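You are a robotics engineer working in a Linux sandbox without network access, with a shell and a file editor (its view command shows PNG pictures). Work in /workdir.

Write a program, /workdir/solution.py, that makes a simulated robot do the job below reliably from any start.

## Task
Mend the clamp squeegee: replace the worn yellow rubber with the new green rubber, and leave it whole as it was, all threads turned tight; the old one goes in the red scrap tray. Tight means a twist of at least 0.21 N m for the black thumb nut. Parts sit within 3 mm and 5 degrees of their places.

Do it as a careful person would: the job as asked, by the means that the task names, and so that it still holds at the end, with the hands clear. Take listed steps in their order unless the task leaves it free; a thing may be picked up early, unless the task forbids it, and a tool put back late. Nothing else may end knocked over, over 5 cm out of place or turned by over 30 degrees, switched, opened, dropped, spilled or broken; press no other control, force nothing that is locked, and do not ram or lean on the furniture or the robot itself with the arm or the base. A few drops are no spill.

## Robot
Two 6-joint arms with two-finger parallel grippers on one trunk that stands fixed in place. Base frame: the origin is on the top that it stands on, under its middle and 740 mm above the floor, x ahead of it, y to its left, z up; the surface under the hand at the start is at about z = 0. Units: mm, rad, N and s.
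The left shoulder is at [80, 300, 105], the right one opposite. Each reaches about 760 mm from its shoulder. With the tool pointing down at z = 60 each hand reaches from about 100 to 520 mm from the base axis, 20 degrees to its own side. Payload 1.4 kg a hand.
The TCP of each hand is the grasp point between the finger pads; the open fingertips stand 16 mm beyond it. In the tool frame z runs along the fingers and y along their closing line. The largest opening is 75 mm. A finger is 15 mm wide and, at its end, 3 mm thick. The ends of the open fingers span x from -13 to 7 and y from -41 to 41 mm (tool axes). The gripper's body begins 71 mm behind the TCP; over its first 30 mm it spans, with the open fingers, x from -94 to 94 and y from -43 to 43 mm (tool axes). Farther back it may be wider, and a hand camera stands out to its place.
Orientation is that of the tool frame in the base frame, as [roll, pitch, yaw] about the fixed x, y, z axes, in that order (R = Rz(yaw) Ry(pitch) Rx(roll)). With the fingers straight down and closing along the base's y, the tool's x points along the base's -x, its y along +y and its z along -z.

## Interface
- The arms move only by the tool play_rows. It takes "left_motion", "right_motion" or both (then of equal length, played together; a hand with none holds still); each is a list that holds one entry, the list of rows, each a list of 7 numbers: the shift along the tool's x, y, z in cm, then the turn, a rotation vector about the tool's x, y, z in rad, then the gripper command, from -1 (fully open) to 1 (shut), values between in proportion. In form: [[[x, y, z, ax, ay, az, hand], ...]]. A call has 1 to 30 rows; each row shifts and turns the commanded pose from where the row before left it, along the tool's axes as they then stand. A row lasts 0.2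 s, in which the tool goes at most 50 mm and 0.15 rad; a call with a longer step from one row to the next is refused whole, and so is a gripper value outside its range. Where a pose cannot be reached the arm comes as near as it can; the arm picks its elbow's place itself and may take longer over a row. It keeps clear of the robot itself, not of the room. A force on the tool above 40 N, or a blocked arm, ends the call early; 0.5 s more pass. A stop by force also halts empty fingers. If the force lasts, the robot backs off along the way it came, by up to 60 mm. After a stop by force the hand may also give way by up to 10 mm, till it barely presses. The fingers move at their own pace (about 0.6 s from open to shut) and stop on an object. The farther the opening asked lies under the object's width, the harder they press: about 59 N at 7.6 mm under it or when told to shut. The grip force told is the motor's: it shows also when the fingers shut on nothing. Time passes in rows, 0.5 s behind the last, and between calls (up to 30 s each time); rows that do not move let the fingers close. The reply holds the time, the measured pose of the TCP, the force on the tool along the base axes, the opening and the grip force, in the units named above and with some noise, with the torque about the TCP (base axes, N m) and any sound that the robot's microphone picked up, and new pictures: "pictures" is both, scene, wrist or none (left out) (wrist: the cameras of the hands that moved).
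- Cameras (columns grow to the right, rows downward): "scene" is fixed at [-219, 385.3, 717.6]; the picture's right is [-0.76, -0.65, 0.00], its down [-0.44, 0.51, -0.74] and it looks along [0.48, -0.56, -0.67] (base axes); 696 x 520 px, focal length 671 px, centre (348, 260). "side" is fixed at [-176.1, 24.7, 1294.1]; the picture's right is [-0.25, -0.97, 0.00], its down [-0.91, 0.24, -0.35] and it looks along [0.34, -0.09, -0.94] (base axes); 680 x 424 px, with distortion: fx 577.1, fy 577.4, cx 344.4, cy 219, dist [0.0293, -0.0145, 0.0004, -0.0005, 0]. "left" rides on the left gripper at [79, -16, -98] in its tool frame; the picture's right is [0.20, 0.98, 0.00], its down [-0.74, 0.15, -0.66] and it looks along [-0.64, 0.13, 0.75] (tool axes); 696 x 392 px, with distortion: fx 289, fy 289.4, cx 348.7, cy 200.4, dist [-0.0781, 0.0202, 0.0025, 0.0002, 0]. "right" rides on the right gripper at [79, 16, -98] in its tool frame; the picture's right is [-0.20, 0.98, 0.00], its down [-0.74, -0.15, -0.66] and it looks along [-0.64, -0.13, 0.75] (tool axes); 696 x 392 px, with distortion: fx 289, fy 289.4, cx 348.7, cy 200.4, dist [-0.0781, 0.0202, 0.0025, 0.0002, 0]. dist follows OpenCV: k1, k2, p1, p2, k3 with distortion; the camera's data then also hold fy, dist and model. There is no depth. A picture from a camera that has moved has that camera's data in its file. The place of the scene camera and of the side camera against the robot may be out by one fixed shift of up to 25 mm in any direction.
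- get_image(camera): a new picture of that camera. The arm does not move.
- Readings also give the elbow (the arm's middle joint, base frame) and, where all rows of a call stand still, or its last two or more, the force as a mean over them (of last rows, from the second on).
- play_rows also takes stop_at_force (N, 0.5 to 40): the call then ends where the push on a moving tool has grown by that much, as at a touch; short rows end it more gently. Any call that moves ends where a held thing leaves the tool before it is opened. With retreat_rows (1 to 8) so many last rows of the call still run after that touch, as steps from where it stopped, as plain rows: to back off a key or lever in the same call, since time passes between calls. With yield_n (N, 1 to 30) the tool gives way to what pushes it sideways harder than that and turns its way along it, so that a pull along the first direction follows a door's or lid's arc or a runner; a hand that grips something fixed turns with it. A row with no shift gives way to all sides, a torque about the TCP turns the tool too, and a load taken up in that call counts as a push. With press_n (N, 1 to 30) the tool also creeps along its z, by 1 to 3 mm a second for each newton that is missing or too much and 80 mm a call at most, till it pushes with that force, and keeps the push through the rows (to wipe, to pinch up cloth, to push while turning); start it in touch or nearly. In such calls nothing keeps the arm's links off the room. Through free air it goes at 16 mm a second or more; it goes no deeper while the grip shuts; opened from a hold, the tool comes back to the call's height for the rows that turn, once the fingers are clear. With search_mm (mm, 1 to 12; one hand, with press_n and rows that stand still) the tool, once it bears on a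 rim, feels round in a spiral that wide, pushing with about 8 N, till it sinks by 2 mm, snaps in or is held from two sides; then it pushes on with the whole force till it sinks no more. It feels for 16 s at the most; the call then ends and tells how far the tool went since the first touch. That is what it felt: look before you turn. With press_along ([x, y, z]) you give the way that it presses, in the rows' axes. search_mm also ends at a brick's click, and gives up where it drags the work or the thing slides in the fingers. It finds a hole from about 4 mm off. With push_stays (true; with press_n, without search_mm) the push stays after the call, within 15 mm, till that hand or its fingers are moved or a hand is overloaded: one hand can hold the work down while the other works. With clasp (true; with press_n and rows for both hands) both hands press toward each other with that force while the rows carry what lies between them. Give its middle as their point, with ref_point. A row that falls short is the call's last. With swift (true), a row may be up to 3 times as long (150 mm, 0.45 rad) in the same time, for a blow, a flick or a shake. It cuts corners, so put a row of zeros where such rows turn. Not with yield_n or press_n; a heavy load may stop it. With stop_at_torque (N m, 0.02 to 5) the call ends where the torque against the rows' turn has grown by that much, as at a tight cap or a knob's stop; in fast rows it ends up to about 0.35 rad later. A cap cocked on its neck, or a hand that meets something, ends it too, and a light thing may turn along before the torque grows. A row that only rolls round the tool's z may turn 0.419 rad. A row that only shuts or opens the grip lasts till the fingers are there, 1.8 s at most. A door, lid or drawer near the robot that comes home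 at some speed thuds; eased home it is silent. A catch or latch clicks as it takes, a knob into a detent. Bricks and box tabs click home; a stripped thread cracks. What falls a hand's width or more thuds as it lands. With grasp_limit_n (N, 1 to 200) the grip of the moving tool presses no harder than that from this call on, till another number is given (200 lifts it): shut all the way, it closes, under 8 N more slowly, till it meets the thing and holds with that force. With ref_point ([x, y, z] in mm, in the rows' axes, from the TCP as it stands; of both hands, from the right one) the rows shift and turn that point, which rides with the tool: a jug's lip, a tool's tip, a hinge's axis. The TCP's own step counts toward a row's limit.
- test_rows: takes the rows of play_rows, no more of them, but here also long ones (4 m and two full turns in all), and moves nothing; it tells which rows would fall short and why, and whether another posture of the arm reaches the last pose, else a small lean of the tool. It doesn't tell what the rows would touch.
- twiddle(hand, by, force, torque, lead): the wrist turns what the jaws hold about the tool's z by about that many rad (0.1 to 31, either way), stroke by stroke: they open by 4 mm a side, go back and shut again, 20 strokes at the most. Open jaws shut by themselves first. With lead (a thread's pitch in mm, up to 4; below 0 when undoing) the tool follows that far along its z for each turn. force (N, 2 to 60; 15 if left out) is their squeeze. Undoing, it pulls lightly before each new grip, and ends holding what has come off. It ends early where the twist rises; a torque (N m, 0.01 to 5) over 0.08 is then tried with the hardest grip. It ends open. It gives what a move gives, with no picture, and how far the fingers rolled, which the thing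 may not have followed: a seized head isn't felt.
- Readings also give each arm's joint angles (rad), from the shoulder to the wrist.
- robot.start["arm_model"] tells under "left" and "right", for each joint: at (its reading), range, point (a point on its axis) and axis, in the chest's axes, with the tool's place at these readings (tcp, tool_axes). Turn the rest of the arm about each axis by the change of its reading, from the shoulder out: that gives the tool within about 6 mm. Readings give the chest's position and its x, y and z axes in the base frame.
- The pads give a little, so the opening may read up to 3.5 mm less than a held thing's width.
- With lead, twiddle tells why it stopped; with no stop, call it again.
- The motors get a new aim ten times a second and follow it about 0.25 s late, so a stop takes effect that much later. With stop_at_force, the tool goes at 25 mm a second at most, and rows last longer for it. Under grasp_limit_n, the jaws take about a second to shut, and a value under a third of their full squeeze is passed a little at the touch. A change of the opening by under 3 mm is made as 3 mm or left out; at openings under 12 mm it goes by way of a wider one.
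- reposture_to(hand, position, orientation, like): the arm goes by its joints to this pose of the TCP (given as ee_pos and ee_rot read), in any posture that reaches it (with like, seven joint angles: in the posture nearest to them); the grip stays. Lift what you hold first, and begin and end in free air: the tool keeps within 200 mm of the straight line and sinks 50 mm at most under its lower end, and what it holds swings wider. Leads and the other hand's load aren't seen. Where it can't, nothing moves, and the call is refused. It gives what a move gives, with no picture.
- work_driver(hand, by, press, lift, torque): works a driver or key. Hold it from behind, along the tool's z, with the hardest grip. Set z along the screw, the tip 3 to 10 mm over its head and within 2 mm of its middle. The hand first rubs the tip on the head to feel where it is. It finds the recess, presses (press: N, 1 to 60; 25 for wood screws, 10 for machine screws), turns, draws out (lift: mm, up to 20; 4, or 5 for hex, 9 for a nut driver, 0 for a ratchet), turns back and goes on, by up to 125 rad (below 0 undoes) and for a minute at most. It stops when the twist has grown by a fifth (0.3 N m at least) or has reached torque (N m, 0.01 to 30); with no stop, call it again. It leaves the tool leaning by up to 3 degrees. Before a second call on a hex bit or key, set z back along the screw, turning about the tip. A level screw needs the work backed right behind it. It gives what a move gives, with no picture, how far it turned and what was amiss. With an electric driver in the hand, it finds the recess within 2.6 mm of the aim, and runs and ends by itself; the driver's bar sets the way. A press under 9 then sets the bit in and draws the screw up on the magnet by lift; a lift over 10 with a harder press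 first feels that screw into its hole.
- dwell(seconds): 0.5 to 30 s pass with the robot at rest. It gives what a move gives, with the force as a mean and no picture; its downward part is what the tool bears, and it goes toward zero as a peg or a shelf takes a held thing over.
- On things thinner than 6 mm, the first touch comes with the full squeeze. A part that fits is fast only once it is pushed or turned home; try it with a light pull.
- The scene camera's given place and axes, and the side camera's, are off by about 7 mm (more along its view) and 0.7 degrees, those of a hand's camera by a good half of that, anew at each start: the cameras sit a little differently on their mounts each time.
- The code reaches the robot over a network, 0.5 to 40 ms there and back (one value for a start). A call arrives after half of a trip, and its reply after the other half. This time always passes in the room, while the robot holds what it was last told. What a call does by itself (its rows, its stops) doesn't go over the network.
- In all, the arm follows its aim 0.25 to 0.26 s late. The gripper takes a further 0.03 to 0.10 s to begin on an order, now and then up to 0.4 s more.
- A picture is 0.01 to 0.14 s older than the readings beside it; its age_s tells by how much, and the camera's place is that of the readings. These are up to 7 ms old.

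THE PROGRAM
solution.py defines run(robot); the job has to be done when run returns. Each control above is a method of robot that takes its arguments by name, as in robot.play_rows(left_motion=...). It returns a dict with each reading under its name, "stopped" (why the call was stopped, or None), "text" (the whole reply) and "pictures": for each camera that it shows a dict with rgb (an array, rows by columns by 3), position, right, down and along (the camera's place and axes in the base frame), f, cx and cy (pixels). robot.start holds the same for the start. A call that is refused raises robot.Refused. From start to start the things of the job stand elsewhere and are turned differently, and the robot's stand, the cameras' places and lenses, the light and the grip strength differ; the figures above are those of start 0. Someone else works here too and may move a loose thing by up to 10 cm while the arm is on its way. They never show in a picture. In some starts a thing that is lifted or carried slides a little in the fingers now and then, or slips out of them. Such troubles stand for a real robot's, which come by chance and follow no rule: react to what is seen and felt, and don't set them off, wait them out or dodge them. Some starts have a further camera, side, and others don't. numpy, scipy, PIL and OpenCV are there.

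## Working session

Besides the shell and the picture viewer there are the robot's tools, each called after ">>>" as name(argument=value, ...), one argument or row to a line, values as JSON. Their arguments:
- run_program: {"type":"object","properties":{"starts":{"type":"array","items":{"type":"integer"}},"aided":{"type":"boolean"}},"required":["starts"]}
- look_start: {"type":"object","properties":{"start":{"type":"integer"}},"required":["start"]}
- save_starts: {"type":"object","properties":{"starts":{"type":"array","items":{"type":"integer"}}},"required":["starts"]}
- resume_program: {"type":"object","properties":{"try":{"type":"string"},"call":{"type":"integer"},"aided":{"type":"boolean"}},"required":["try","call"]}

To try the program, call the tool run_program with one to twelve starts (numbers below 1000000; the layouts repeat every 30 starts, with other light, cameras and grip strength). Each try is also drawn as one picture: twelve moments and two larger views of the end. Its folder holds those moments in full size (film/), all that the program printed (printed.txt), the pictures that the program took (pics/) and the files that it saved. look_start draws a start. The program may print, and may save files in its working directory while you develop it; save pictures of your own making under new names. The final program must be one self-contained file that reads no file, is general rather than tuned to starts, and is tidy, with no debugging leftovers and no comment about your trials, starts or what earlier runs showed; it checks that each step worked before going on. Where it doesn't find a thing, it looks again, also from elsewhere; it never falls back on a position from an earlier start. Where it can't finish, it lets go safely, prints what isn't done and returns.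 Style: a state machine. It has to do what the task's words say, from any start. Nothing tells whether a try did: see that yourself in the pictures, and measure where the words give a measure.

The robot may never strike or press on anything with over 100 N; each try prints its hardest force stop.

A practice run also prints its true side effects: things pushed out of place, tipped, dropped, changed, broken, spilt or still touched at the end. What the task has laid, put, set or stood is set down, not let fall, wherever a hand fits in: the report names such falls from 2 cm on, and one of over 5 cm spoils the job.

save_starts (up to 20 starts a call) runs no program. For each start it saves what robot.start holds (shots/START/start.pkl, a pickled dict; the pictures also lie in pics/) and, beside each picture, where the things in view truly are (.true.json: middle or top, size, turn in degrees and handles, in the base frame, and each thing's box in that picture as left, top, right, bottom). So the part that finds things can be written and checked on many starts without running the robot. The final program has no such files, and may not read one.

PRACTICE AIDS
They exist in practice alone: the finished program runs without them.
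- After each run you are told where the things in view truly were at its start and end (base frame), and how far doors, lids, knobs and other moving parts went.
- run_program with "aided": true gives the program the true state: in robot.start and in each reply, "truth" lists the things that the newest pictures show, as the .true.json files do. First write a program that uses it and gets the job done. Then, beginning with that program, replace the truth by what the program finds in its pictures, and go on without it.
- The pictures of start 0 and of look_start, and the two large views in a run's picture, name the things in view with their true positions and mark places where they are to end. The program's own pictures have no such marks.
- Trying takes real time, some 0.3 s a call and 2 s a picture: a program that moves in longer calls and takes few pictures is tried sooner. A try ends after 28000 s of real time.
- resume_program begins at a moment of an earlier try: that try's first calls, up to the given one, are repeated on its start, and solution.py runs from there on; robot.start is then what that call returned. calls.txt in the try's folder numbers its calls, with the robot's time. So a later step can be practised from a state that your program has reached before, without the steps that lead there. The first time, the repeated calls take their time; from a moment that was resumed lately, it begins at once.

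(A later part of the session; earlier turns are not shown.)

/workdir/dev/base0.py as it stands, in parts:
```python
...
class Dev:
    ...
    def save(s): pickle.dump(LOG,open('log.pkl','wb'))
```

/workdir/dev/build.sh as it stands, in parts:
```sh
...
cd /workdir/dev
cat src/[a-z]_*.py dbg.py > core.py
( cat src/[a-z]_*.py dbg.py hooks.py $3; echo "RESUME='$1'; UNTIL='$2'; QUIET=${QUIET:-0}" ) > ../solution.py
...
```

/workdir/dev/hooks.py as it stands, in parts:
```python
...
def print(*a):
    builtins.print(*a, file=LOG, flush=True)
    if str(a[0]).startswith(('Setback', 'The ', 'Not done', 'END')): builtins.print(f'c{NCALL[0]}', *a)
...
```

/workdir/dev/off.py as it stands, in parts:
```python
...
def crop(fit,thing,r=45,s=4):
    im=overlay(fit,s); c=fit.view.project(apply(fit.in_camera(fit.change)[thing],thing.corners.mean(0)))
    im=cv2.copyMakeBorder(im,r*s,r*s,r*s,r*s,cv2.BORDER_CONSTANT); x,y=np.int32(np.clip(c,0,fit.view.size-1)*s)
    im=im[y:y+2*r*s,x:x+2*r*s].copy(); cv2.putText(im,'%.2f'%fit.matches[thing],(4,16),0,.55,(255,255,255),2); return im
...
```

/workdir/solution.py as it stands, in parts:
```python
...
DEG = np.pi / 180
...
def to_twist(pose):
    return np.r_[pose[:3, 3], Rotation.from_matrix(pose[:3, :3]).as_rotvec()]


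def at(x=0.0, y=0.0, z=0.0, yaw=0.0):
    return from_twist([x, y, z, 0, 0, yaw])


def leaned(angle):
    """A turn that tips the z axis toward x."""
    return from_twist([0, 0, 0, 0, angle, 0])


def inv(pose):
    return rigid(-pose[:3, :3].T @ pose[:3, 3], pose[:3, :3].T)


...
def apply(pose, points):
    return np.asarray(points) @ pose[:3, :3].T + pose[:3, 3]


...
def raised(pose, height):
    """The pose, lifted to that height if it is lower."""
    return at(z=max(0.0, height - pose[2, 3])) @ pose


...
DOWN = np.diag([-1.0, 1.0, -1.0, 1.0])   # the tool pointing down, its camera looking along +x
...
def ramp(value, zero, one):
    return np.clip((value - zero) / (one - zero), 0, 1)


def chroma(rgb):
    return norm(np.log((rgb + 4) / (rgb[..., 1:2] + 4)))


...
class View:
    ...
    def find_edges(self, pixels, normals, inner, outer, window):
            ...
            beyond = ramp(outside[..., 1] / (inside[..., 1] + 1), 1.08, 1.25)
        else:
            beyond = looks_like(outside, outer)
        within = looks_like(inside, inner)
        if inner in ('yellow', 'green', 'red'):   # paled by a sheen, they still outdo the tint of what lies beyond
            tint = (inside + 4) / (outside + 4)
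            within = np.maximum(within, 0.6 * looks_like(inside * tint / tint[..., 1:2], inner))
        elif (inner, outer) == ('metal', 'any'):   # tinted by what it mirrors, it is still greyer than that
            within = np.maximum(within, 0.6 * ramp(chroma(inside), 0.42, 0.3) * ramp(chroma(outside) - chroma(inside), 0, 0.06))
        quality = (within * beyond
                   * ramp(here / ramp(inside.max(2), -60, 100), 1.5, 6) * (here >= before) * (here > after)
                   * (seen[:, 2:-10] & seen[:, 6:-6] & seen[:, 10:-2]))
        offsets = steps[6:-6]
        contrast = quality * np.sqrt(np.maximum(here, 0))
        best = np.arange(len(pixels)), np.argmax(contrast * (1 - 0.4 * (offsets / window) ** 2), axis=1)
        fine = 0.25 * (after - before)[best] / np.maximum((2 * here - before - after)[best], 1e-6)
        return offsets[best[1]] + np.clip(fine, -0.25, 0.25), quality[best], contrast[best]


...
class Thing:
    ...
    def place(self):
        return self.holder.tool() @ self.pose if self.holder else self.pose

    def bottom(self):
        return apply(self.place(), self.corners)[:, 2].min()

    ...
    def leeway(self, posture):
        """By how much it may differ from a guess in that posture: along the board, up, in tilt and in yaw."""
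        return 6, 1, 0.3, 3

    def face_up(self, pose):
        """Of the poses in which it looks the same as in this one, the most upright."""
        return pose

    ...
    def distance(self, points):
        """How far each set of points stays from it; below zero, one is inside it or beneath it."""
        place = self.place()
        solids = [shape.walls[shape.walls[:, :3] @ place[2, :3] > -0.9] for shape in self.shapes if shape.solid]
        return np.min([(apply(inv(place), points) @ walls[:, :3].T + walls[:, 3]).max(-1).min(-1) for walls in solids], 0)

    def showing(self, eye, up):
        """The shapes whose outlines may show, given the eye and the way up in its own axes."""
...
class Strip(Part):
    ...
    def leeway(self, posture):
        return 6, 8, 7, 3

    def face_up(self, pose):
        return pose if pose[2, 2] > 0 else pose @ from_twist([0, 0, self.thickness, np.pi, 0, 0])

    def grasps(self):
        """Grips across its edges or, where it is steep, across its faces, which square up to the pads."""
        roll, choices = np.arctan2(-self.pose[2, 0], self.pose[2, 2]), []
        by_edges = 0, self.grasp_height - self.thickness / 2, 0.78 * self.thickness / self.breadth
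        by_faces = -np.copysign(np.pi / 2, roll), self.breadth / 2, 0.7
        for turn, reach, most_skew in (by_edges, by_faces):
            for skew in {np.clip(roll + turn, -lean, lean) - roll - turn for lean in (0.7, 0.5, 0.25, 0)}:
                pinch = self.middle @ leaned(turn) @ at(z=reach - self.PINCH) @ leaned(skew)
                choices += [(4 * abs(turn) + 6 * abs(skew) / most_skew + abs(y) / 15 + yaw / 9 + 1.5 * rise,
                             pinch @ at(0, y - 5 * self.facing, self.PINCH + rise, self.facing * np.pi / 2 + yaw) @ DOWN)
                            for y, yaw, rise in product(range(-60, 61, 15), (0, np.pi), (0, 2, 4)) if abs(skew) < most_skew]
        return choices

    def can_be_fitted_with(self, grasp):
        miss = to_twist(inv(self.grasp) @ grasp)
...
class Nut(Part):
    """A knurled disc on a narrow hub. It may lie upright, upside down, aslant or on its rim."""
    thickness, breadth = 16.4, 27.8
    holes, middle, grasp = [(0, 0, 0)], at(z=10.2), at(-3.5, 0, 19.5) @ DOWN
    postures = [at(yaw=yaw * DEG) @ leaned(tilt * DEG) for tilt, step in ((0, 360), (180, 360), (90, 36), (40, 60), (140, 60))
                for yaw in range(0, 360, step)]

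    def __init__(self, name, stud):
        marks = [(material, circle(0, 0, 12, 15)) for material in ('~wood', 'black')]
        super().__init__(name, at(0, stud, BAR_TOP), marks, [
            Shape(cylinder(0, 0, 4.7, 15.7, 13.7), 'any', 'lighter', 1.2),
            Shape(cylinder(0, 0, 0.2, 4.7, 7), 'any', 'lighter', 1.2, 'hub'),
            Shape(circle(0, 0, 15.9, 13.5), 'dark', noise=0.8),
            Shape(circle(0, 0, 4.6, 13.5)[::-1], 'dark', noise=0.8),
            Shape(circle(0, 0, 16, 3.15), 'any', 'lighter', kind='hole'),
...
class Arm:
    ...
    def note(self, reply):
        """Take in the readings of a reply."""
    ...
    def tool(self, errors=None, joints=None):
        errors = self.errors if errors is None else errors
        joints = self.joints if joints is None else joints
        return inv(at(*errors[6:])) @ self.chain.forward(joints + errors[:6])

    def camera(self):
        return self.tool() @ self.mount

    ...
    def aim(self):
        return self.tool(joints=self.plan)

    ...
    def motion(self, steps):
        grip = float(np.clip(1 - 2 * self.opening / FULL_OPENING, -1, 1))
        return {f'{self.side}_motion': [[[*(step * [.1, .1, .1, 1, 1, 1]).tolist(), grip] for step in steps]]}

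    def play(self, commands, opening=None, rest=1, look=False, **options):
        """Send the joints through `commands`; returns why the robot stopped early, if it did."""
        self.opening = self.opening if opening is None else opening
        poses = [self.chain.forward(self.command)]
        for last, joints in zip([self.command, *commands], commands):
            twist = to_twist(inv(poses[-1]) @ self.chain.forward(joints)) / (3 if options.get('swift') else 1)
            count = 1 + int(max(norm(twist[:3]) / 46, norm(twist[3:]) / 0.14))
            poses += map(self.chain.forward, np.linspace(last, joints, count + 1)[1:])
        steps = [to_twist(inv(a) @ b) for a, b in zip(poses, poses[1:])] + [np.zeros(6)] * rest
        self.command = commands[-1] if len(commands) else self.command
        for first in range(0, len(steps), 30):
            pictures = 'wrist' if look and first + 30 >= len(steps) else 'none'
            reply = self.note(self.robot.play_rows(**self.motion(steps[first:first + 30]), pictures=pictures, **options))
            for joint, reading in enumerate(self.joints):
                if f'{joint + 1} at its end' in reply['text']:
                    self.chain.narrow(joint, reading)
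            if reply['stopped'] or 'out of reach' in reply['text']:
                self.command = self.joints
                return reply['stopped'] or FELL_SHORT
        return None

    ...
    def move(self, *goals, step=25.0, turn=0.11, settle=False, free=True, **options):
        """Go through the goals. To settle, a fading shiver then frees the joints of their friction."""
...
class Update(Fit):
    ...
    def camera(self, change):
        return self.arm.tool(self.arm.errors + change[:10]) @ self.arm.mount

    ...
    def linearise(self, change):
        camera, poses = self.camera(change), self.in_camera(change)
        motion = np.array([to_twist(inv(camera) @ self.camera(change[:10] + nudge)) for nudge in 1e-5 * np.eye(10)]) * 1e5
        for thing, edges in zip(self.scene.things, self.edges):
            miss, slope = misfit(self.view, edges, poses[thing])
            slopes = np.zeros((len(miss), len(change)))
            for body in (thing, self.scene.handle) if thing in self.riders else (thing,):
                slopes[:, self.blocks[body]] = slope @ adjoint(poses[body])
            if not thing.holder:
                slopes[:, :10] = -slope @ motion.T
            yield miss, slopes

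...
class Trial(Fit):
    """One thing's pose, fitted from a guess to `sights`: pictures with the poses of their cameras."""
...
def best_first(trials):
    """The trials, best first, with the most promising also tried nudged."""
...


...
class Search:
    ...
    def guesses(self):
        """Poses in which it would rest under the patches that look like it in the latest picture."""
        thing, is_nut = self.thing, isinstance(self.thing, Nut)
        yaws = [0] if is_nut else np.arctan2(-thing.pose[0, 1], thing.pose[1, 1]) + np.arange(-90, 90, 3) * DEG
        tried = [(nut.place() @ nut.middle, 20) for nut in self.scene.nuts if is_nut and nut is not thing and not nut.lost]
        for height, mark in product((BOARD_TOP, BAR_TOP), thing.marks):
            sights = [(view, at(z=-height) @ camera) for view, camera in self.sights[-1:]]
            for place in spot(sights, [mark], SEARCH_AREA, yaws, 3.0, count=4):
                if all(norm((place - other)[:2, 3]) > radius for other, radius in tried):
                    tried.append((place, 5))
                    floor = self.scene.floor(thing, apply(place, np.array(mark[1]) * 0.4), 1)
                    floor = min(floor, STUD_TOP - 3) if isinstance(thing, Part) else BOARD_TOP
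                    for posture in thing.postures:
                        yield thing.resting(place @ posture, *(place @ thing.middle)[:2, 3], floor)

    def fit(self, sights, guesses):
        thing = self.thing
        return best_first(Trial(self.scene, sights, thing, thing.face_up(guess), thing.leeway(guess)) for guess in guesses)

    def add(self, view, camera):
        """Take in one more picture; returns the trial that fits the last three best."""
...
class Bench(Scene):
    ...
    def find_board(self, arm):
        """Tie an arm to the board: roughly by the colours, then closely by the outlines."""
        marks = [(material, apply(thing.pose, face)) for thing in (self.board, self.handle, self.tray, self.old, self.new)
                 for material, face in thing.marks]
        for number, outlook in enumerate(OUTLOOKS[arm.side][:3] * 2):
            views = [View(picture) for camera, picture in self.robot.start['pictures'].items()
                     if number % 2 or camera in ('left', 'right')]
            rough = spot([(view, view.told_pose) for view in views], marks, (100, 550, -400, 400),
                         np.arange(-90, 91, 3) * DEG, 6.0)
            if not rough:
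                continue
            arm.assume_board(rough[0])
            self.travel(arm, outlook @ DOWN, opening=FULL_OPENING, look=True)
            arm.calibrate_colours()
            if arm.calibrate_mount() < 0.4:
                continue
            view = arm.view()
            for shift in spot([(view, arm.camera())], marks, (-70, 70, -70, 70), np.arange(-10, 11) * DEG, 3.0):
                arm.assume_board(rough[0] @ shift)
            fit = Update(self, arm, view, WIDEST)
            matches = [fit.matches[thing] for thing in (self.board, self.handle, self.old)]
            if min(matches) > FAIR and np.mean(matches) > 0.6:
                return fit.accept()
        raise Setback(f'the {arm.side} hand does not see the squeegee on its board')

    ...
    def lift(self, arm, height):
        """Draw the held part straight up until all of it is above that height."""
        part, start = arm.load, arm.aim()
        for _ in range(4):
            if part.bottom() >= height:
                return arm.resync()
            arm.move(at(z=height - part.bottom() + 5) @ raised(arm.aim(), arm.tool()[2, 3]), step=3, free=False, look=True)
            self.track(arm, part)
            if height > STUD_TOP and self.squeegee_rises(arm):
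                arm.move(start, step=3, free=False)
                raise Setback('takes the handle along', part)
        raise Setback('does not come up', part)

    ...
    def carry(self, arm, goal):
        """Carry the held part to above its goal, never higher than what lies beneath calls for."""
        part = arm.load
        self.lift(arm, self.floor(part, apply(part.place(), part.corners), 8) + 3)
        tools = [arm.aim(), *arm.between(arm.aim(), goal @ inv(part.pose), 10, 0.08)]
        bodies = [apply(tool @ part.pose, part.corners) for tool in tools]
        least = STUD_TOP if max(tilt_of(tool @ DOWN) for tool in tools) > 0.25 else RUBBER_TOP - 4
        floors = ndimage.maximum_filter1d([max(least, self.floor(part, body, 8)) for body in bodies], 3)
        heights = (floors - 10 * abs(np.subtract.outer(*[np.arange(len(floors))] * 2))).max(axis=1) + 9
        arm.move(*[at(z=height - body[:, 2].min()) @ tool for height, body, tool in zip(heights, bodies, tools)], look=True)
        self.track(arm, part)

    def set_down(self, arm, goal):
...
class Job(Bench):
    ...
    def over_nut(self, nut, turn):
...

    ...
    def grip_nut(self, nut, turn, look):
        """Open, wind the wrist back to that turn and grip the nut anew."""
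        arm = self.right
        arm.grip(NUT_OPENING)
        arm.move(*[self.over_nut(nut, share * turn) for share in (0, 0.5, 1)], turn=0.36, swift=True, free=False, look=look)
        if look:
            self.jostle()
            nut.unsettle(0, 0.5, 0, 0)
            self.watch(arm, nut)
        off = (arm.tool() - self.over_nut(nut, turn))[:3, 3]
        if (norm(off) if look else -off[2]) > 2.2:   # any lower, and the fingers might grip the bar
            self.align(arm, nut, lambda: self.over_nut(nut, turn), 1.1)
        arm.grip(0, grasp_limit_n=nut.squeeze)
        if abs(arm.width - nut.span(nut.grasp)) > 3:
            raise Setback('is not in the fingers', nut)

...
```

```bash
cd /workdir && cp solution.py /tmp/before.py && cd dev && python3 - <<'E'
import glob
edits=[
("""            within = np.maximum(within, 0.6 * ramp(chroma(inside), 0.42, 0.3) * ramp(chroma(outside) - chroma(inside), 0, 0.06))
""","""            within = np.maximum(within, 0.6 * ramp(chroma(inside), 0.42, 0.3)
                                * ramp(chroma(outside) - chroma(inside), 0, 0.06))
"""),
("""        return np.min([(apply(inv(place), points) @ walls[:, :3].T + walls[:, 3]).max(-1).min(-1) for walls in solids], 0)
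""","""        return np.min([(apply(inv(place), points) @ walls[:, :3].T + walls[:, 3]).max(-1).min(-1)
                       for walls in solids], 0)
"""),
("""                             pinch @ at(0, y - 5 * self.facing, self.PINCH + rise, self.facing * np.pi / 2 + yaw) @ DOWN)
                            for y, yaw, rise in product(range(-60, 61, 15), (0, np.pi), (0, 2, 4)) if abs(skew) < most_skew]
""","""                             pinch @ at(0, y - 5 * self.facing, self.PINCH + rise, self.facing * np.pi / 2 + yaw)
                             @ DOWN)
                            for y, yaw, rise in product(range(-60, 61, 15), (0, np.pi), (0, 2, 4))
                            if abs(skew) < most_skew]
"""),
("""    postures = [at(yaw=yaw * DEG) @ leaned(tilt * DEG) for tilt, step in ((0, 360), (180, 360), (90, 36), (40, 60), (140, 60))
                for yaw in range(0, 360, step)]
""","""    postures = [at(yaw=yaw * DEG) @ leaned(tilt * DEG)
                for tilt, step in ((0, 360), (180, 360), (90, 36), (40, 60), (140, 60)) for yaw in range(0, 360, step)]
"""),
("""            reply = self.note(self.robot.play_rows(**self.motion(steps[first:first + 30]), pictures=pictures, **options))
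""","""            reply = self.note(self.robot.play_rows(**self.motion(steps[first:first + 30]), pictures=pictures,
                                                   **options))
"""),
("""        motion = np.array([to_twist(inv(camera) @ self.camera(change[:10] + nudge)) for nudge in 1e-5 * np.eye(10)]) * 1e5
""","""        motion = np.array([to_twist(inv(camera) @ self.camera(change[:10] + nudge))
                           for nudge in 1e-5 * np.eye(10)]) * 1e5
"""),
("""        tried = [(nut.place() @ nut.middle, 20) for nut in self.scene.nuts if is_nut and nut is not thing and not nut.lost]
""","""        tried = [(nut.place() @ nut.middle, 20) for nut in self.scene.nuts
                 if is_nut and nut is not thing and not nut.lost]
"""),
("""        return best_first(Trial(self.scene, sights, thing, thing.face_up(guess), thing.leeway(guess)) for guess in guesses)
""","""        return best_first(Trial(self.scene, sights, thing, thing.face_up(guess), thing.leeway(guess))
                          for guess in guesses)
"""),
("""        marks = [(material, apply(thing.pose, face)) for thing in (self.board, self.handle, self.tray, self.old, self.new)
                 for material, face in thing.marks]
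""","""        marks = [(material, apply(thing.pose, face))
                 for thing in (self.board, self.handle, self.tray, self.old, self.new) for material, face in thing.marks]
""".replace(""" for material, face in thing.marks]""","""
                 for material, face in thing.marks]""")),
("""            arm.move(at(z=height - part.bottom() + 5) @ raised(arm.aim(), arm.tool()[2, 3]), step=3, free=False, look=True)
""","""            arm.move(at(z=height - part.bottom() + 5) @ raised(arm.aim(), arm.tool()[2, 3]),
                     step=3, free=False, look=True)
"""),
("""        arm.move(*[at(z=height - body[:, 2].min()) @ tool for height, body, tool in zip(heights, bodies, tools)], look=True)
""","""        arm.move(*[at(z=height - body[:, 2].min()) @ tool for height, body, tool in zip(heights, bodies, tools)],
                 look=True)
"""),
("""        arm.move(*[self.over_nut(nut, share * turn) for share in (0, 0.5, 1)], turn=0.36, swift=True, free=False, look=look)
""","""        arm.move(*[self.over_nut(nut, share * turn) for share in (0, 0.5, 1)],
                 turn=0.36, swift=True, free=False, look=look)
"""),
]
files=sorted(glob.glob('src/[a-z]_*.py'))
for old,new in edits:
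    n=0
    for f in files:
        s=open(f).read()
        if old in s:
            n+=s.count(old); open(f,'w').write(s.replace(old,new))
    assert n==1,(n,old)
E
cd /workdir && cat dev/src/[a-z]_*.py > solution.py && python3 - <<'E'
import ast
a=ast.dump(ast.parse(open('/tmp/before.py').read()));b=ast.dump(ast.parse(open('/workdir/solution.py').read()))
print('same tree',a==b, max(len(l) for l in open('/workdir/solution.py').read().splitlines()))
E
df -h /workdir | tail -1; ls runs | tail -3
```

```text
same tree True 120
/dev/vda        252G  4.5G   77G   6% /
044_start295
044_start325
044_start355
```

>>> run_program(
  starts=[410,411,412,413,414,415,416,417,418,419],
)

```text
start 410: the program ran to its end; ended at 863 s after 456 calls; force stops 0; side effects: none; picture: runs/045_start410/film.png
truly, at the start (base frame, mm): new green rubber middle [333.0, 239.0, 22.0], turned 2.0 degrees; clamp bar middle [366.0, -85.0, 32.0], turned -88.0 degrees; black thumb nut middle [363.0, -25.0, 46.0], turned -88.0 degrees; black thumb nut middle [368.0, -145.0, 46.0], turned -88.0 degrees; worn yellow rubber middle [355.0, -86.0, 21.0], turned -88.0 degrees; red scrap tray top [356.0, -356.0, 13.0], turned 2.0 degrees; red scrap tray middle [356.0, -356.0, 20.0], turned 2.0 degrees; squeegee handle middle [403.0, -84.0, 28.0], turned -88.0 degrees; squeegee board middle [345.0, -86.0, 9.0], turned -88.0 degrees; squeegee leaflet middle [615.0, -50.0, 133.0], turned -88.0 degrees
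truly, at the end (base frame, mm): new green rubber middle [356.0, -84.0, 21.0], turned -88.0 degrees; clamp bar middle [365.0, -83.0, 32.0], turned -89.0 degrees; black thumb nut middle [363.0, -24.0, 46.0], turned 1.0 degrees; black thumb nut middle [367.0, -144.0, 46.0], turned -3.0 degrees; worn yellow rubber middle [355.0, -355.0, 18.0], turned -178.0 degrees; red scrap tray top [356.0, -356.0, 13.0], turned 2.0 degrees; red scrap tray middle [356.0, -356.0, 20.0], turned 2.0 degrees; squeegee handle middle [403.0, -83.0, 28.0], turned -88.0 degrees; squeegee board middle [346.0, -86.0, 9.0], turned -88.0 degrees; squeegee leaflet middle [615.0, -50.0, 133.0], turned -88.0 degrees
The left nut is tight at 0.36 N m.
The right nut is tight at 0.35 N m.
The squeegee is mended.

start 411: the program ran to its end; ended at 853 s after 458 calls; force stops 0; side effects: none; picture: runs/045_start411/film.png
truly, at the start (base frame, mm): new green rubber middle [315.0, 153.0, 22.0], turned -7.0 degrees; clamp bar middle [298.0, -172.0, 32.0], turned -97.0 degrees; black thumb nut middle [305.0, -113.0, 46.0], turned -97.0 degrees; black thumb nut middle [291.0, -232.0, 46.0], turned -97.0 degrees; worn yellow rubber middle [288.0, -171.0, 21.0], turned -97.0 degrees; red scrap tray top [247.0, -438.0, 13.0], turned -7.0 degrees; squeegee leaflet middle [533.0, -290.0, 133.0], turned -94.0 degrees; squeegee handle middle [335.0, -177.0, 28.0], turned -97.0 degrees; squeegee board middle [278.0, -170.0, 9.0], turned -97.0 degrees; red scrap tray middle [247.0, -438.0, 20.0], turned -7.0 degrees
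truly, at the end (base frame, mm): new green rubber middle [288.0, -171.0, 21.0], turned -97.0 degrees; clamp bar middle [299.0, -172.0, 32.0], turned -97.0 degrees; black thumb nut middle [305.0, -112.0, 46.0], turned -25.0 degrees; black thumb nut middle [290.0, -231.0, 46.0], turned -14.0 degrees; worn yellow rubber middle [246.0, -438.0, 18.0], turned 173.0 degrees; red scrap tray top [247.0, -438.0, 13.0], turned -7.0 degrees; squeegee leaflet middle [533.0, -290.0, 133.0], turned -94.0 degrees; squeegee handle middle [335.0, -176.0, 28.0], turned -97.0 degrees; squeegee board middle [278.0, -170.0, 9.0], turned -97.0 degrees; red scrap tray middle [247.0, -438.0, 20.0], turned -7.0 degrees
The left nut is tight at 0.44 N m.
The right nut is tight at 0.36 N m.
The squeegee is mended.

start 412: the program ran to its end; ended at 853 s after 450 calls; force stops 0; side effects: none; picture: runs/045_start412/film.png
truly, at the start (base frame, mm): new green rubber middle [353.0, 188.0, 22.0], turned -7.0 degrees; clamp bar middle [335.0, -137.0, 32.0], turned -97.0 degrees; black thumb nut middle [341.0, -78.0, 46.0], turned -97.0 degrees; black thumb nut middle [327.0, -197.0, 46.0], turned -97.0 degrees; worn yellow rubber middle [325.0, -136.0, 21.0], turned -97.0 degrees; red scrap tray top [283.0, -403.0, 13.0], turned -7.0 degrees; squeegee handle middle [372.0, -142.0, 28.0], turned -97.0 degrees; red scrap tray middle [283.0, -403.0, 20.0], turned -7.0 degrees; squeegee leaflet middle [570.0, -185.0, 133.0], turned -97.0 degrees; squeegee board middle [315.0, -135.0, 9.0], turned -97.0 degrees
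truly, at the end (base frame, mm): new green rubber middle [323.0, -136.0, 21.0], turned -97.0 degrees; clamp bar middle [335.0, -136.0, 32.0], turned -97.0 degrees; black thumb nut middle [341.0, -77.0, 46.0], turned -25.0 degrees; black thumb nut middle [327.0, -196.0, 46.0], turned -15.0 degrees; worn yellow rubber middle [282.0, -404.0, 18.0], turned 173.0 degrees; red scrap tray top [283.0, -403.0, 13.0], turned -7.0 degrees; squeegee handle middle [371.0, -141.0, 28.0], turned -97.0 degrees; red scrap tray middle [283.0, -403.0, 20.0], turned -7.0 degrees; squeegee leaflet middle [570.0, -185.0, 133.0], turned -97.0 degrees; squeegee board middle [314.0, -135.0, 9.0], turned -97.0 degrees
The left nut is tight at 0.40 N m.
The right nut is tight at 0.47 N m.
The squeegee is mended.

start 413: the program ran to its end; ended at 1117 s after 529 calls; force stops 0; side effects: none; picture: runs/045_start413/film.png
truly, at the start (base frame, mm): new green rubber middle [325.0, 228.0, 22.0], turned 1.0 degrees; clamp bar middle [353.0, -97.0, 32.0], turned -89.0 degrees; black thumb nut middle [351.0, -37.0, 46.0], turned -89.0 degrees; black thumb nut middle [354.0, -156.0, 46.0], turned -89.0 degrees; worn yellow rubber middle [343.0, -97.0, 21.0], turned -89.0 degrees; red scrap tray top [339.0, -367.0, 13.0], turned 1.0 degrees; red scrap tray middle [339.0, -367.0, 20.0], turned 1.0 degrees; squeegee handle middle [390.0, -96.0, 28.0], turned -89.0 degrees; squeegee board middle [333.0, -97.0, 9.0], turned -89.0 degrees; squeegee leaflet middle [596.0, -76.0, 133.0], turned -91.0 degrees
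truly, at the end (base frame, mm): new green rubber middle [344.0, -94.0, 21.0], turned -89.0 degrees; clamp bar middle [354.0, -95.0, 32.0], turned -89.0 degrees; black thumb nut middle [352.0, -35.0, 46.0], turned -12.0 degrees; black thumb nut middle [353.0, -155.0, 46.0], turned -89.0 degrees; worn yellow rubber middle [337.0, -369.0, 18.0], turned -179.0 degrees; red scrap tray top [339.0, -367.0, 13.0], turned 1.0 degrees; red scrap tray middle [339.0, -367.0, 20.0], turned 1.0 degrees; squeegee handle middle [390.0, -95.0, 28.0], turned -89.0 degrees; squeegee board middle [333.0, -97.0, 9.0], turned -89.0 degrees; squeegee leaflet middle [596.0, -76.0, 133.0], turned -91.0 degrees
Setback (start the right nut): the right nut is not where it was
The left nut is tight at 0.36 N m.
The right nut is tight at 0.38 N m.
The squeegee is mended.

start 414: the program ran to its end; ended at 1014 s after 534 calls; force stops 0; side effects: none; picture: runs/045_start414/film.png
truly, at the start (base frame, mm): new green rubber middle [289.0, 183.0, 22.0], turned -1.0 degrees; clamp bar middle [305.0, -142.0, 32.0], turned -91.0 degrees; black thumb nut middle [306.0, -82.0, 46.0], turned -91.0 degrees; black thumb nut middle [304.0, -202.0, 46.0], turned -91.0 degrees; worn yellow rubber middle [295.0, -142.0, 21.0], turned -91.0 degrees; red scrap tray top [281.0, -412.0, 13.0], turned -1.0 degrees; squeegee handle middle [342.0, -143.0, 28.0], turned -91.0 degrees; red scrap tray middle [281.0, -412.0, 20.0], turned -1.0 degrees; squeegee board middle [285.0, -142.0, 9.0], turned -91.0 degrees; squeegee leaflet middle [564.0, -91.0, 133.0], turned -92.0 degrees
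truly, at the end (base frame, mm): new green rubber middle [295.0, -142.0, 21.0], turned -92.0 degrees; clamp bar middle [305.0, -142.0, 32.0], turned -92.0 degrees; black thumb nut middle [306.0, -81.0, 46.0], turned -19.0 degrees; black thumb nut middle [303.0, -201.0, 46.0], turned -10.0 degrees; worn yellow rubber middle [281.0, -414.0, 18.0], turned 179.0 degrees; red scrap tray top [281.0, -412.0, 13.0], turned -1.0 degrees; squeegee handle middle [342.0, -142.0, 28.0], turned -91.0 degrees; red scrap tray middle [281.0, -412.0, 20.0], turned -1.0 degrees; squeegee board middle [285.0, -142.0, 9.0], turned -91.0 degrees; squeegee leaflet middle [564.0, -91.0, 133.0], turned -92.0 degrees
Setback (put the clamp bar back): the right arm stopped in row 6 (right hand): the held thing left the tool; the commanded pose is now the measured one
The left nut is tight at 0.42 N m.
The right nut is tight at 0.37 N m.
The squeegee is mended.

start 415: the program ran to its end; ended at 855 s after 435 calls; force stops 0; side effects: none; picture: runs/045_start415/film.png
truly, at the start (base frame, mm): new green rubber middle [210.0, 34.0, 22.0], turned 40.0 degrees; clamp bar middle [433.0, -203.0, 32.0], turned -50.0 degrees; black thumb nut middle [394.0, -157.0, 46.0], turned -50.0 degrees; black thumb nut middle [471.0, -250.0, 46.0], turned -50.0 degrees; worn yellow rubber middle [425.0, -210.0, 21.0], turned -50.0 degrees; red scrap tray top [590.0, -424.0, 13.0], turned 40.0 degrees; squeegee board middle [417.0, -216.0, 9.0], turned -50.0 degrees; squeegee handle middle [462.0, -180.0, 28.0], turned -50.0 degrees; red scrap tray middle [590.0, -424.0, 20.0], turned 40.0 degrees; squeegee leaflet middle [594.0, -2.0, 133.0], turned -52.0 degrees
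truly, at the end (base frame, mm): new green rubber middle [424.0, -209.0, 21.0], turned -51.0 degrees; clamp bar middle [432.0, -203.0, 32.0], turned -51.0 degrees; black thumb nut middle [395.0, -157.0, 46.0], turned 34.0 degrees; black thumb nut middle [470.0, -250.0, 46.0], turned 25.0 degrees; worn yellow rubber middle [595.0, -428.0, 18.0], turned -139.0 degrees; squeegee board middle [417.0, -216.0, 9.0], turned -50.0 degrees; squeegee handle middle [462.0, -180.0, 28.0], turned -51.0 degrees; red scrap tray middle [590.0, -424.0, 20.0], turned 40.0 degrees; squeegee leaflet middle [594.0, -2.0, 133.0], turned -52.0 degrees
The left nut is tight at 0.36 N m.
The right nut is tight at 0.39 N m.
The squeegee is mended.

start 416: the program ran to its end; ended at 895 s after 474 calls; force stops 0; side effects: none; picture: runs/045_start416/film.png
truly, at the start (base frame, mm): new green rubber middle [300.0, 219.0, 22.0], turned 3.0 degrees; clamp bar middle [335.0, -104.0, 32.0], turned -87.0 degrees; black thumb nut middle [332.0, -44.0, 46.0], turned -87.0 degrees; black thumb nut middle [338.0, -164.0, 46.0], turned -87.0 degrees; worn yellow rubber middle [325.0, -105.0, 21.0], turned -87.0 degrees; red scrap tray top [328.0, -375.0, 13.0], turned 3.0 degrees; red scrap tray middle [328.0, -375.0, 20.0], turned 3.0 degrees; squeegee handle middle [373.0, -103.0, 28.0], turned -87.0 degrees; squeegee board middle [315.0, -105.0, 9.0], turned -87.0 degrees; squeegee leaflet middle [586.0, -27.0, 133.0], turned -84.0 degrees
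truly, at the end (base frame, mm): new green rubber middle [325.0, -103.0, 21.0], turned -88.0 degrees; clamp bar middle [336.0, -103.0, 32.0], turned -88.0 degrees; black thumb nut middle [333.0, -43.0, 46.0], turned 0.0 degrees; black thumb nut middle [337.0, -163.0, 46.0], turned -1.0 degrees; worn yellow rubber middle [326.0, -376.0, 18.0], turned -177.0 degrees; red scrap tray top [328.0, -375.0, 13.0], turned 3.0 degrees; red scrap tray middle [328.0, -375.0, 20.0], turned 3.0 degrees; squeegee handle middle [372.0, -102.0, 28.0], turned -88.0 degrees; squeegee board middle [315.0, -105.0, 9.0], turned -87.0 degrees; squeegee leaflet middle [586.0, -27.0, 133.0], turned -84.0 degrees
Setback (put the new rubber on the studs): the new rubber is not where it was
The left nut is tight at 0.41 N m.
The right nut is tight at 0.35 N m.
The squeegee is mended.

start 417: the program ran to its end; ended at 857 s after 457 calls; force stops 0; side effects: none; picture: runs/045_start417/film.png
truly, at the start (base frame, mm): new green rubber middle [299.0, 208.0, 22.0], turned 6.0 degrees; clamp bar middle [354.0, -113.0, 32.0], turned -84.0 degrees; black thumb nut middle [347.0, -53.0, 46.0], turned -84.0 degrees; black thumb nut middle [360.0, -173.0, 46.0], turned -84.0 degrees; worn yellow rubber middle [344.0, -114.0, 21.0], turned -84.0 degrees; red scrap tray top [363.0, -384.0, 13.0], turned 6.0 degrees; red scrap tray middle [363.0, -384.0, 20.0], turned 6.0 degrees; squeegee handle middle [391.0, -109.0, 28.0], turned -84.0 degrees; squeegee board middle [334.0, -115.0, 9.0], turned -84.0 degrees; squeegee leaflet middle [601.0, -126.0, 133.0], turned -87.0 degrees
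truly, at the end (base frame, mm): new green rubber middle [344.0, -113.0, 21.0], turned -84.0 degrees; clamp bar middle [353.0, -113.0, 32.0], turned -85.0 degrees; black thumb nut middle [347.0, -52.0, 46.0], turned 6.0 degrees; black thumb nut middle [359.0, -172.0, 46.0], turned -12.0 degrees; worn yellow rubber middle [361.0, -384.0, 18.0], turned -174.0 degrees; red scrap tray top [362.0, -384.0, 13.0], turned 6.0 degrees; red scrap tray middle [362.0, -384.0, 20.0], turned 6.0 degrees; squeegee handle middle [391.0, -108.0, 28.0], turned -84.0 degrees; squeegee board middle [334.0, -115.0, 9.0], turned -84.0 degrees; squeegee leaflet middle [601.0, -126.0, 133.0], turned -87.0 degrees
The left nut is tight at 0.37 N m.
The right nut is tight at 0.36 N m.
The squeegee is mended.

start 418: the program ran to its end; ended at 941 s after 486 calls; force stops 0; side effects: none; picture: runs/045_start418/film.png
truly, at the start (base frame, mm): new green rubber middle [313.0, 260.0, 22.0], turned 6.0 degrees; clamp bar middle [369.0, -61.0, 32.0], turned -84.0 degrees; black thumb nut middle [363.0, -2.0, 46.0], turned -84.0 degrees; black thumb nut middle [376.0, -121.0, 46.0], turned -84.0 degrees; worn yellow rubber middle [359.0, -62.0, 21.0], turned -84.0 degrees; red scrap tray top [379.0, -332.0, 13.0], turned 6.0 degrees; red scrap tray middle [379.0, -332.0, 20.0], turned 6.0 degrees; squeegee handle middle [407.0, -57.0, 28.0], turned -84.0 degrees; squeegee board middle [349.0, -63.0, 9.0], turned -84.0 degrees; squeegee leaflet middle [635.0, -56.0, 133.0], turned -84.0 degrees
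truly, at the end (base frame, mm): new green rubber middle [359.0, -61.0, 21.0], turned -84.0 degrees; clamp bar middle [370.0, -59.0, 32.0], turned -84.0 degrees; black thumb nut middle [363.0, 0.0, 46.0], turned 3.0 degrees; black thumb nut middle [375.0, -120.0, 46.0], turned -10.0 degrees; worn yellow rubber middle [380.0, -334.0, 18.0], turned -174.0 degrees; red scrap tray top [379.0, -332.0, 13.0], turned 6.0 degrees; red scrap tray middle [379.0, -332.0, 20.0], turned 6.0 degrees; squeegee handle middle [406.0, -56.0, 28.0], turned -84.0 degrees; squeegee board middle [349.0, -64.0, 9.0], turned -84.0 degrees; squeegee leaflet middle [635.0, -56.0, 133.0], turned -84.0 degrees
The left nut is tight at 0.36 N m.
The right nut is tight at 0.35 N m.
The squeegee is mended.

start 419: the program ran to its end; ended at 827 s after 451 calls; force stops 0; side effects: none; picture: runs/045_start419/film.png
truly, at the start (base frame, mm): new green rubber middle [284.0, 246.0, 22.0], turned 7.0 degrees; clamp bar middle [343.0, -74.0, 32.0], turned -83.0 degrees; black thumb nut middle [335.0, -15.0, 46.0], turned -83.0 degrees; black thumb nut middle [350.0, -134.0, 46.0], turned -83.0 degrees; worn yellow rubber middle [333.0, -75.0, 21.0], turned -83.0 degrees; red scrap tray top [355.0, -345.0, 13.0], turned 7.0 degrees; red scrap tray middle [355.0, -345.0, 20.0], turned 7.0 degrees; squeegee handle middle [380.0, -70.0, 28.0], turned -83.0 degrees; squeegee board middle [323.0, -77.0, 9.0], turned -83.0 degrees; squeegee leaflet middle [607.0, -84.0, 133.0], turned -82.0 degrees
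truly, at the end (base frame, mm): new green rubber middle [333.0, -75.0, 21.0], turned -83.0 degrees; clamp bar middle [343.0, -73.0, 32.0], turned -83.0 degrees; black thumb nut middle [335.0, -14.0, 46.0], turned -9.0 degrees; black thumb nut middle [349.0, -134.0, 46.0], turned 1.0 degrees; worn yellow rubber middle [356.0, -345.0, 18.0], turned -173.0 degrees; red scrap tray top [355.0, -345.0, 13.0], turned 7.0 degrees; red scrap tray middle [355.0, -345.0, 20.0], turned 7.0 degrees; squeegee handle middle [379.0, -70.0, 28.0], turned -83.0 degrees; squeegee board middle [323.0, -77.0, 9.0], turned -83.0 degrees; squeegee leaflet middle [607.0, -84.0, 133.0], turned -82.0 degrees
The left nut is tight at 0.45 N m.
The right nut is tight at 0.40 N m.
The squeegee is mended.
```

```bash
cd /workdir && cat dev/src/[a-z]_*.py | cmp - solution.py && echo "solution.py is the clean build"; ls runs/045_start413 runs/045_start413/film
```

```text
solution.py is the clean build
runs/045_start413:
calls.txt
film
film.png
pics
printed.txt
solution.py

runs/045_start413/film:
00_0s.png
01_42s.png
02_79s.png
03_118s.png
04_173s.png
05_246s.png
06_345s.png
07_505s.png
08_705s.png
09_831s.png
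10_977s.png
11_1117s.png
```

View /workdir/runs/045_start413/film.png

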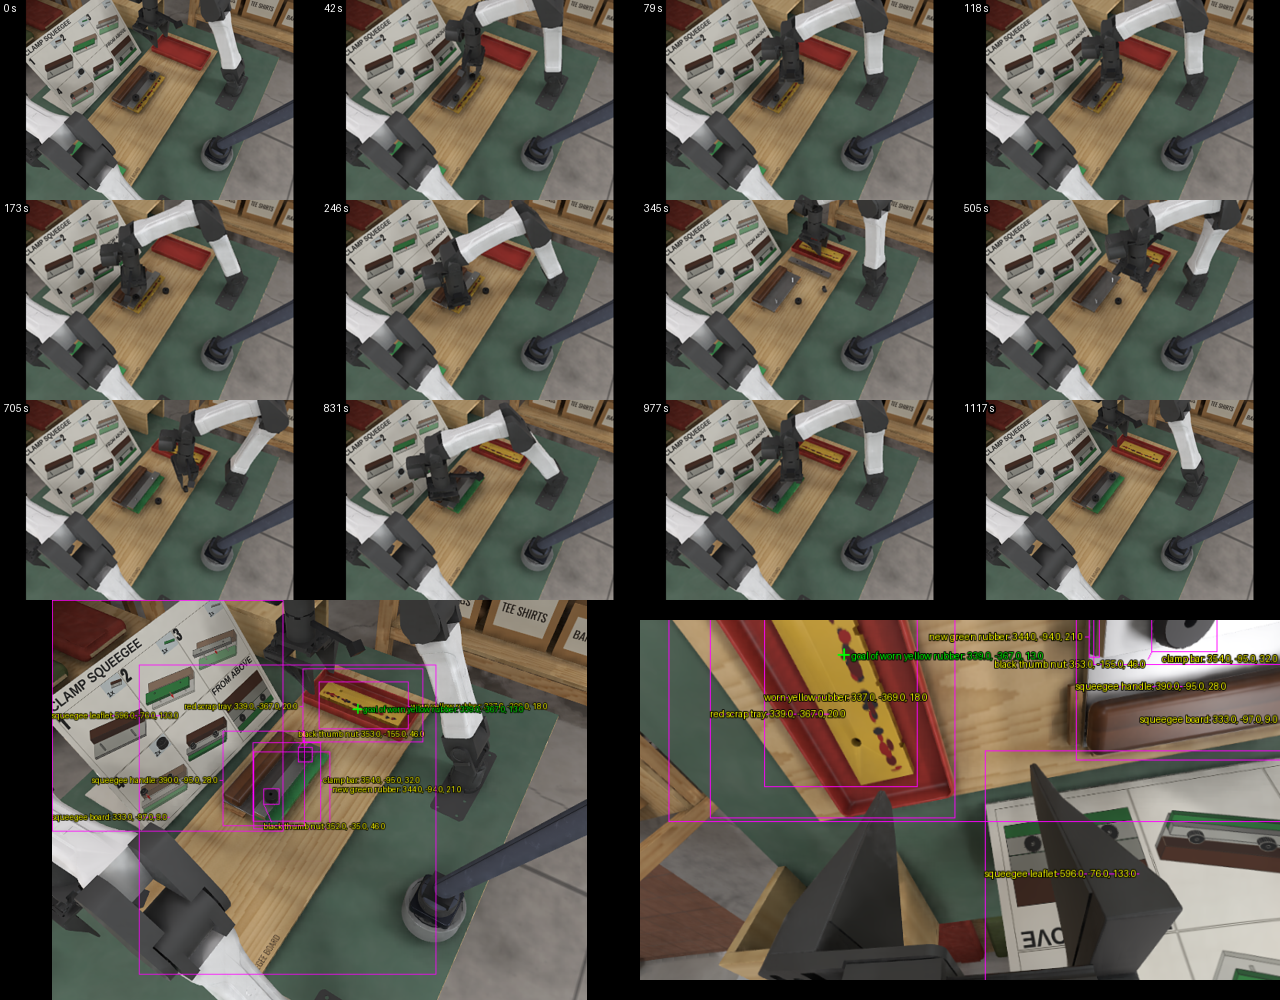

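View /workdir/runs/045_start414/film.png

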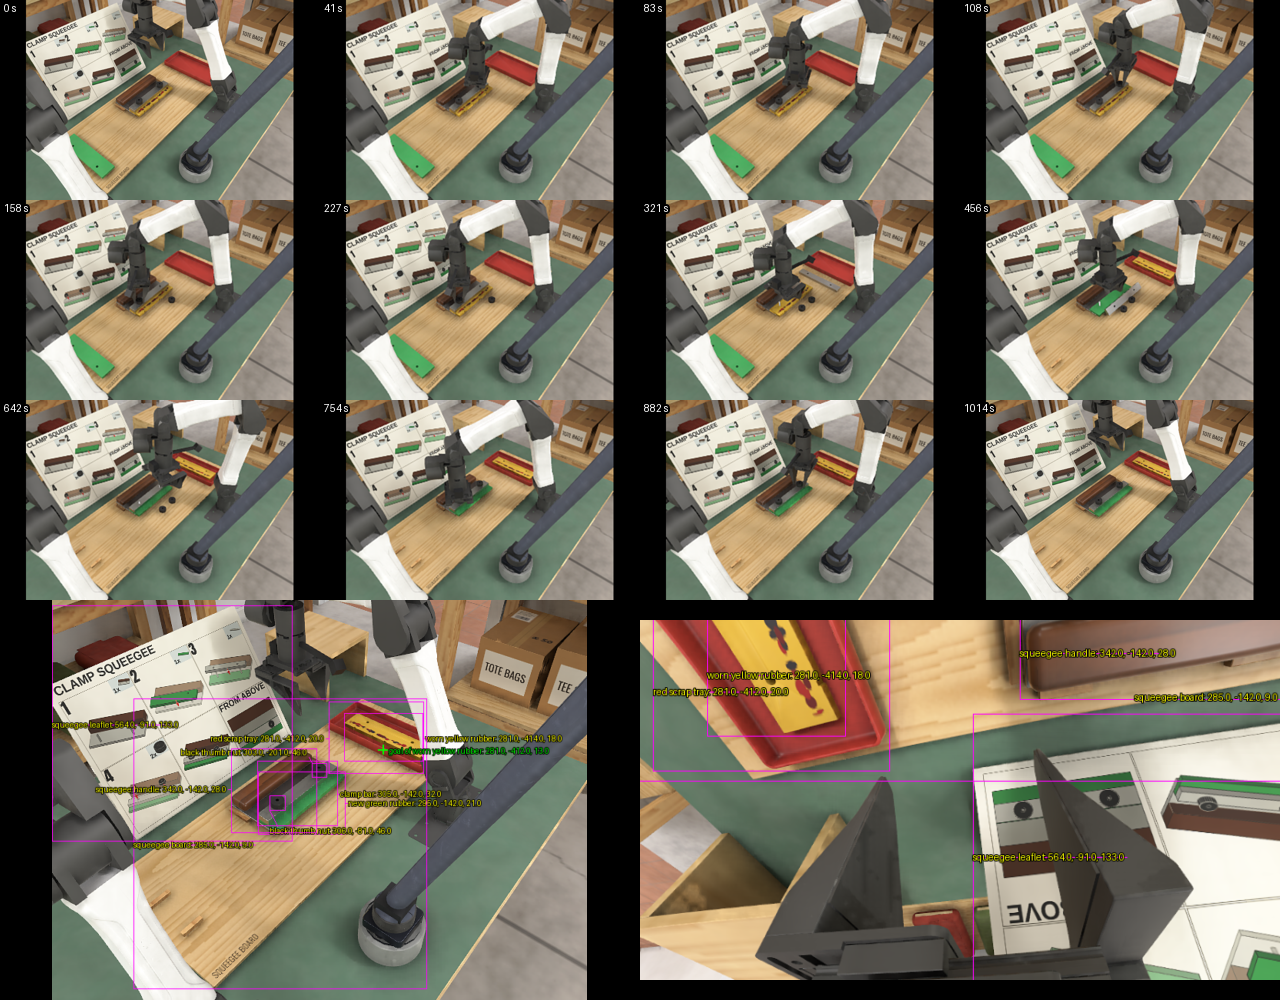

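```bash
cd /workdir && python3 - <<'E'
from PIL import Image, ImageDraw
import glob
fs=sorted(glob.glob('runs/045_start413/film/*.png'))
print(Image.open(fs[0]).size)
W=Image.new('RGB',(1500,1000))
for k,f in enumerate(fs[4:10]):
    im=Image.open(f).convert('RGB').crop((180,100,480,340)).resize((500,400),Image.LANCZOS)
    ImageDraw.Draw(im).text((4,4),f.split('/')[-1],fill='yellow')
    W.paste(im,(500*(k%3),400*(k//3)))
W.crop((0,0,1500,800)).save('/tmp/m413.png')
W=Image.new('RGB',(1800,1020))
for k,s in enumerate(range(410,420)):
    f=sorted(glob.glob(f'runs/045_start{s}/film/*.png'))[-1]
    im=Image.open(f).convert('RGB').crop((150,40,570,357)).resize((450,340),Image.LANCZOS)
    ImageDraw.Draw(im).text((4,4),str(s),fill='yellow')
    W.paste(im,(450*(k%4),340*(k//4)))
W.save('/tmp/ends045.png')
E
ls runs/045_start413/pics | wc -l; sed -n 1,5p runs/045_start413/calls.txt | cut -c1-200; grep -n -i -E "thud|sound|left the tool" runs/045_start41*/calls.txt | cut -c1-220 | head
```

```text
(640, 400)
310
1 3.7 s play_rows
2 8.0 s play_rows
3 11.2 s play_rows
4 14.5 s play_rows
5 17.0 s play_rows
```

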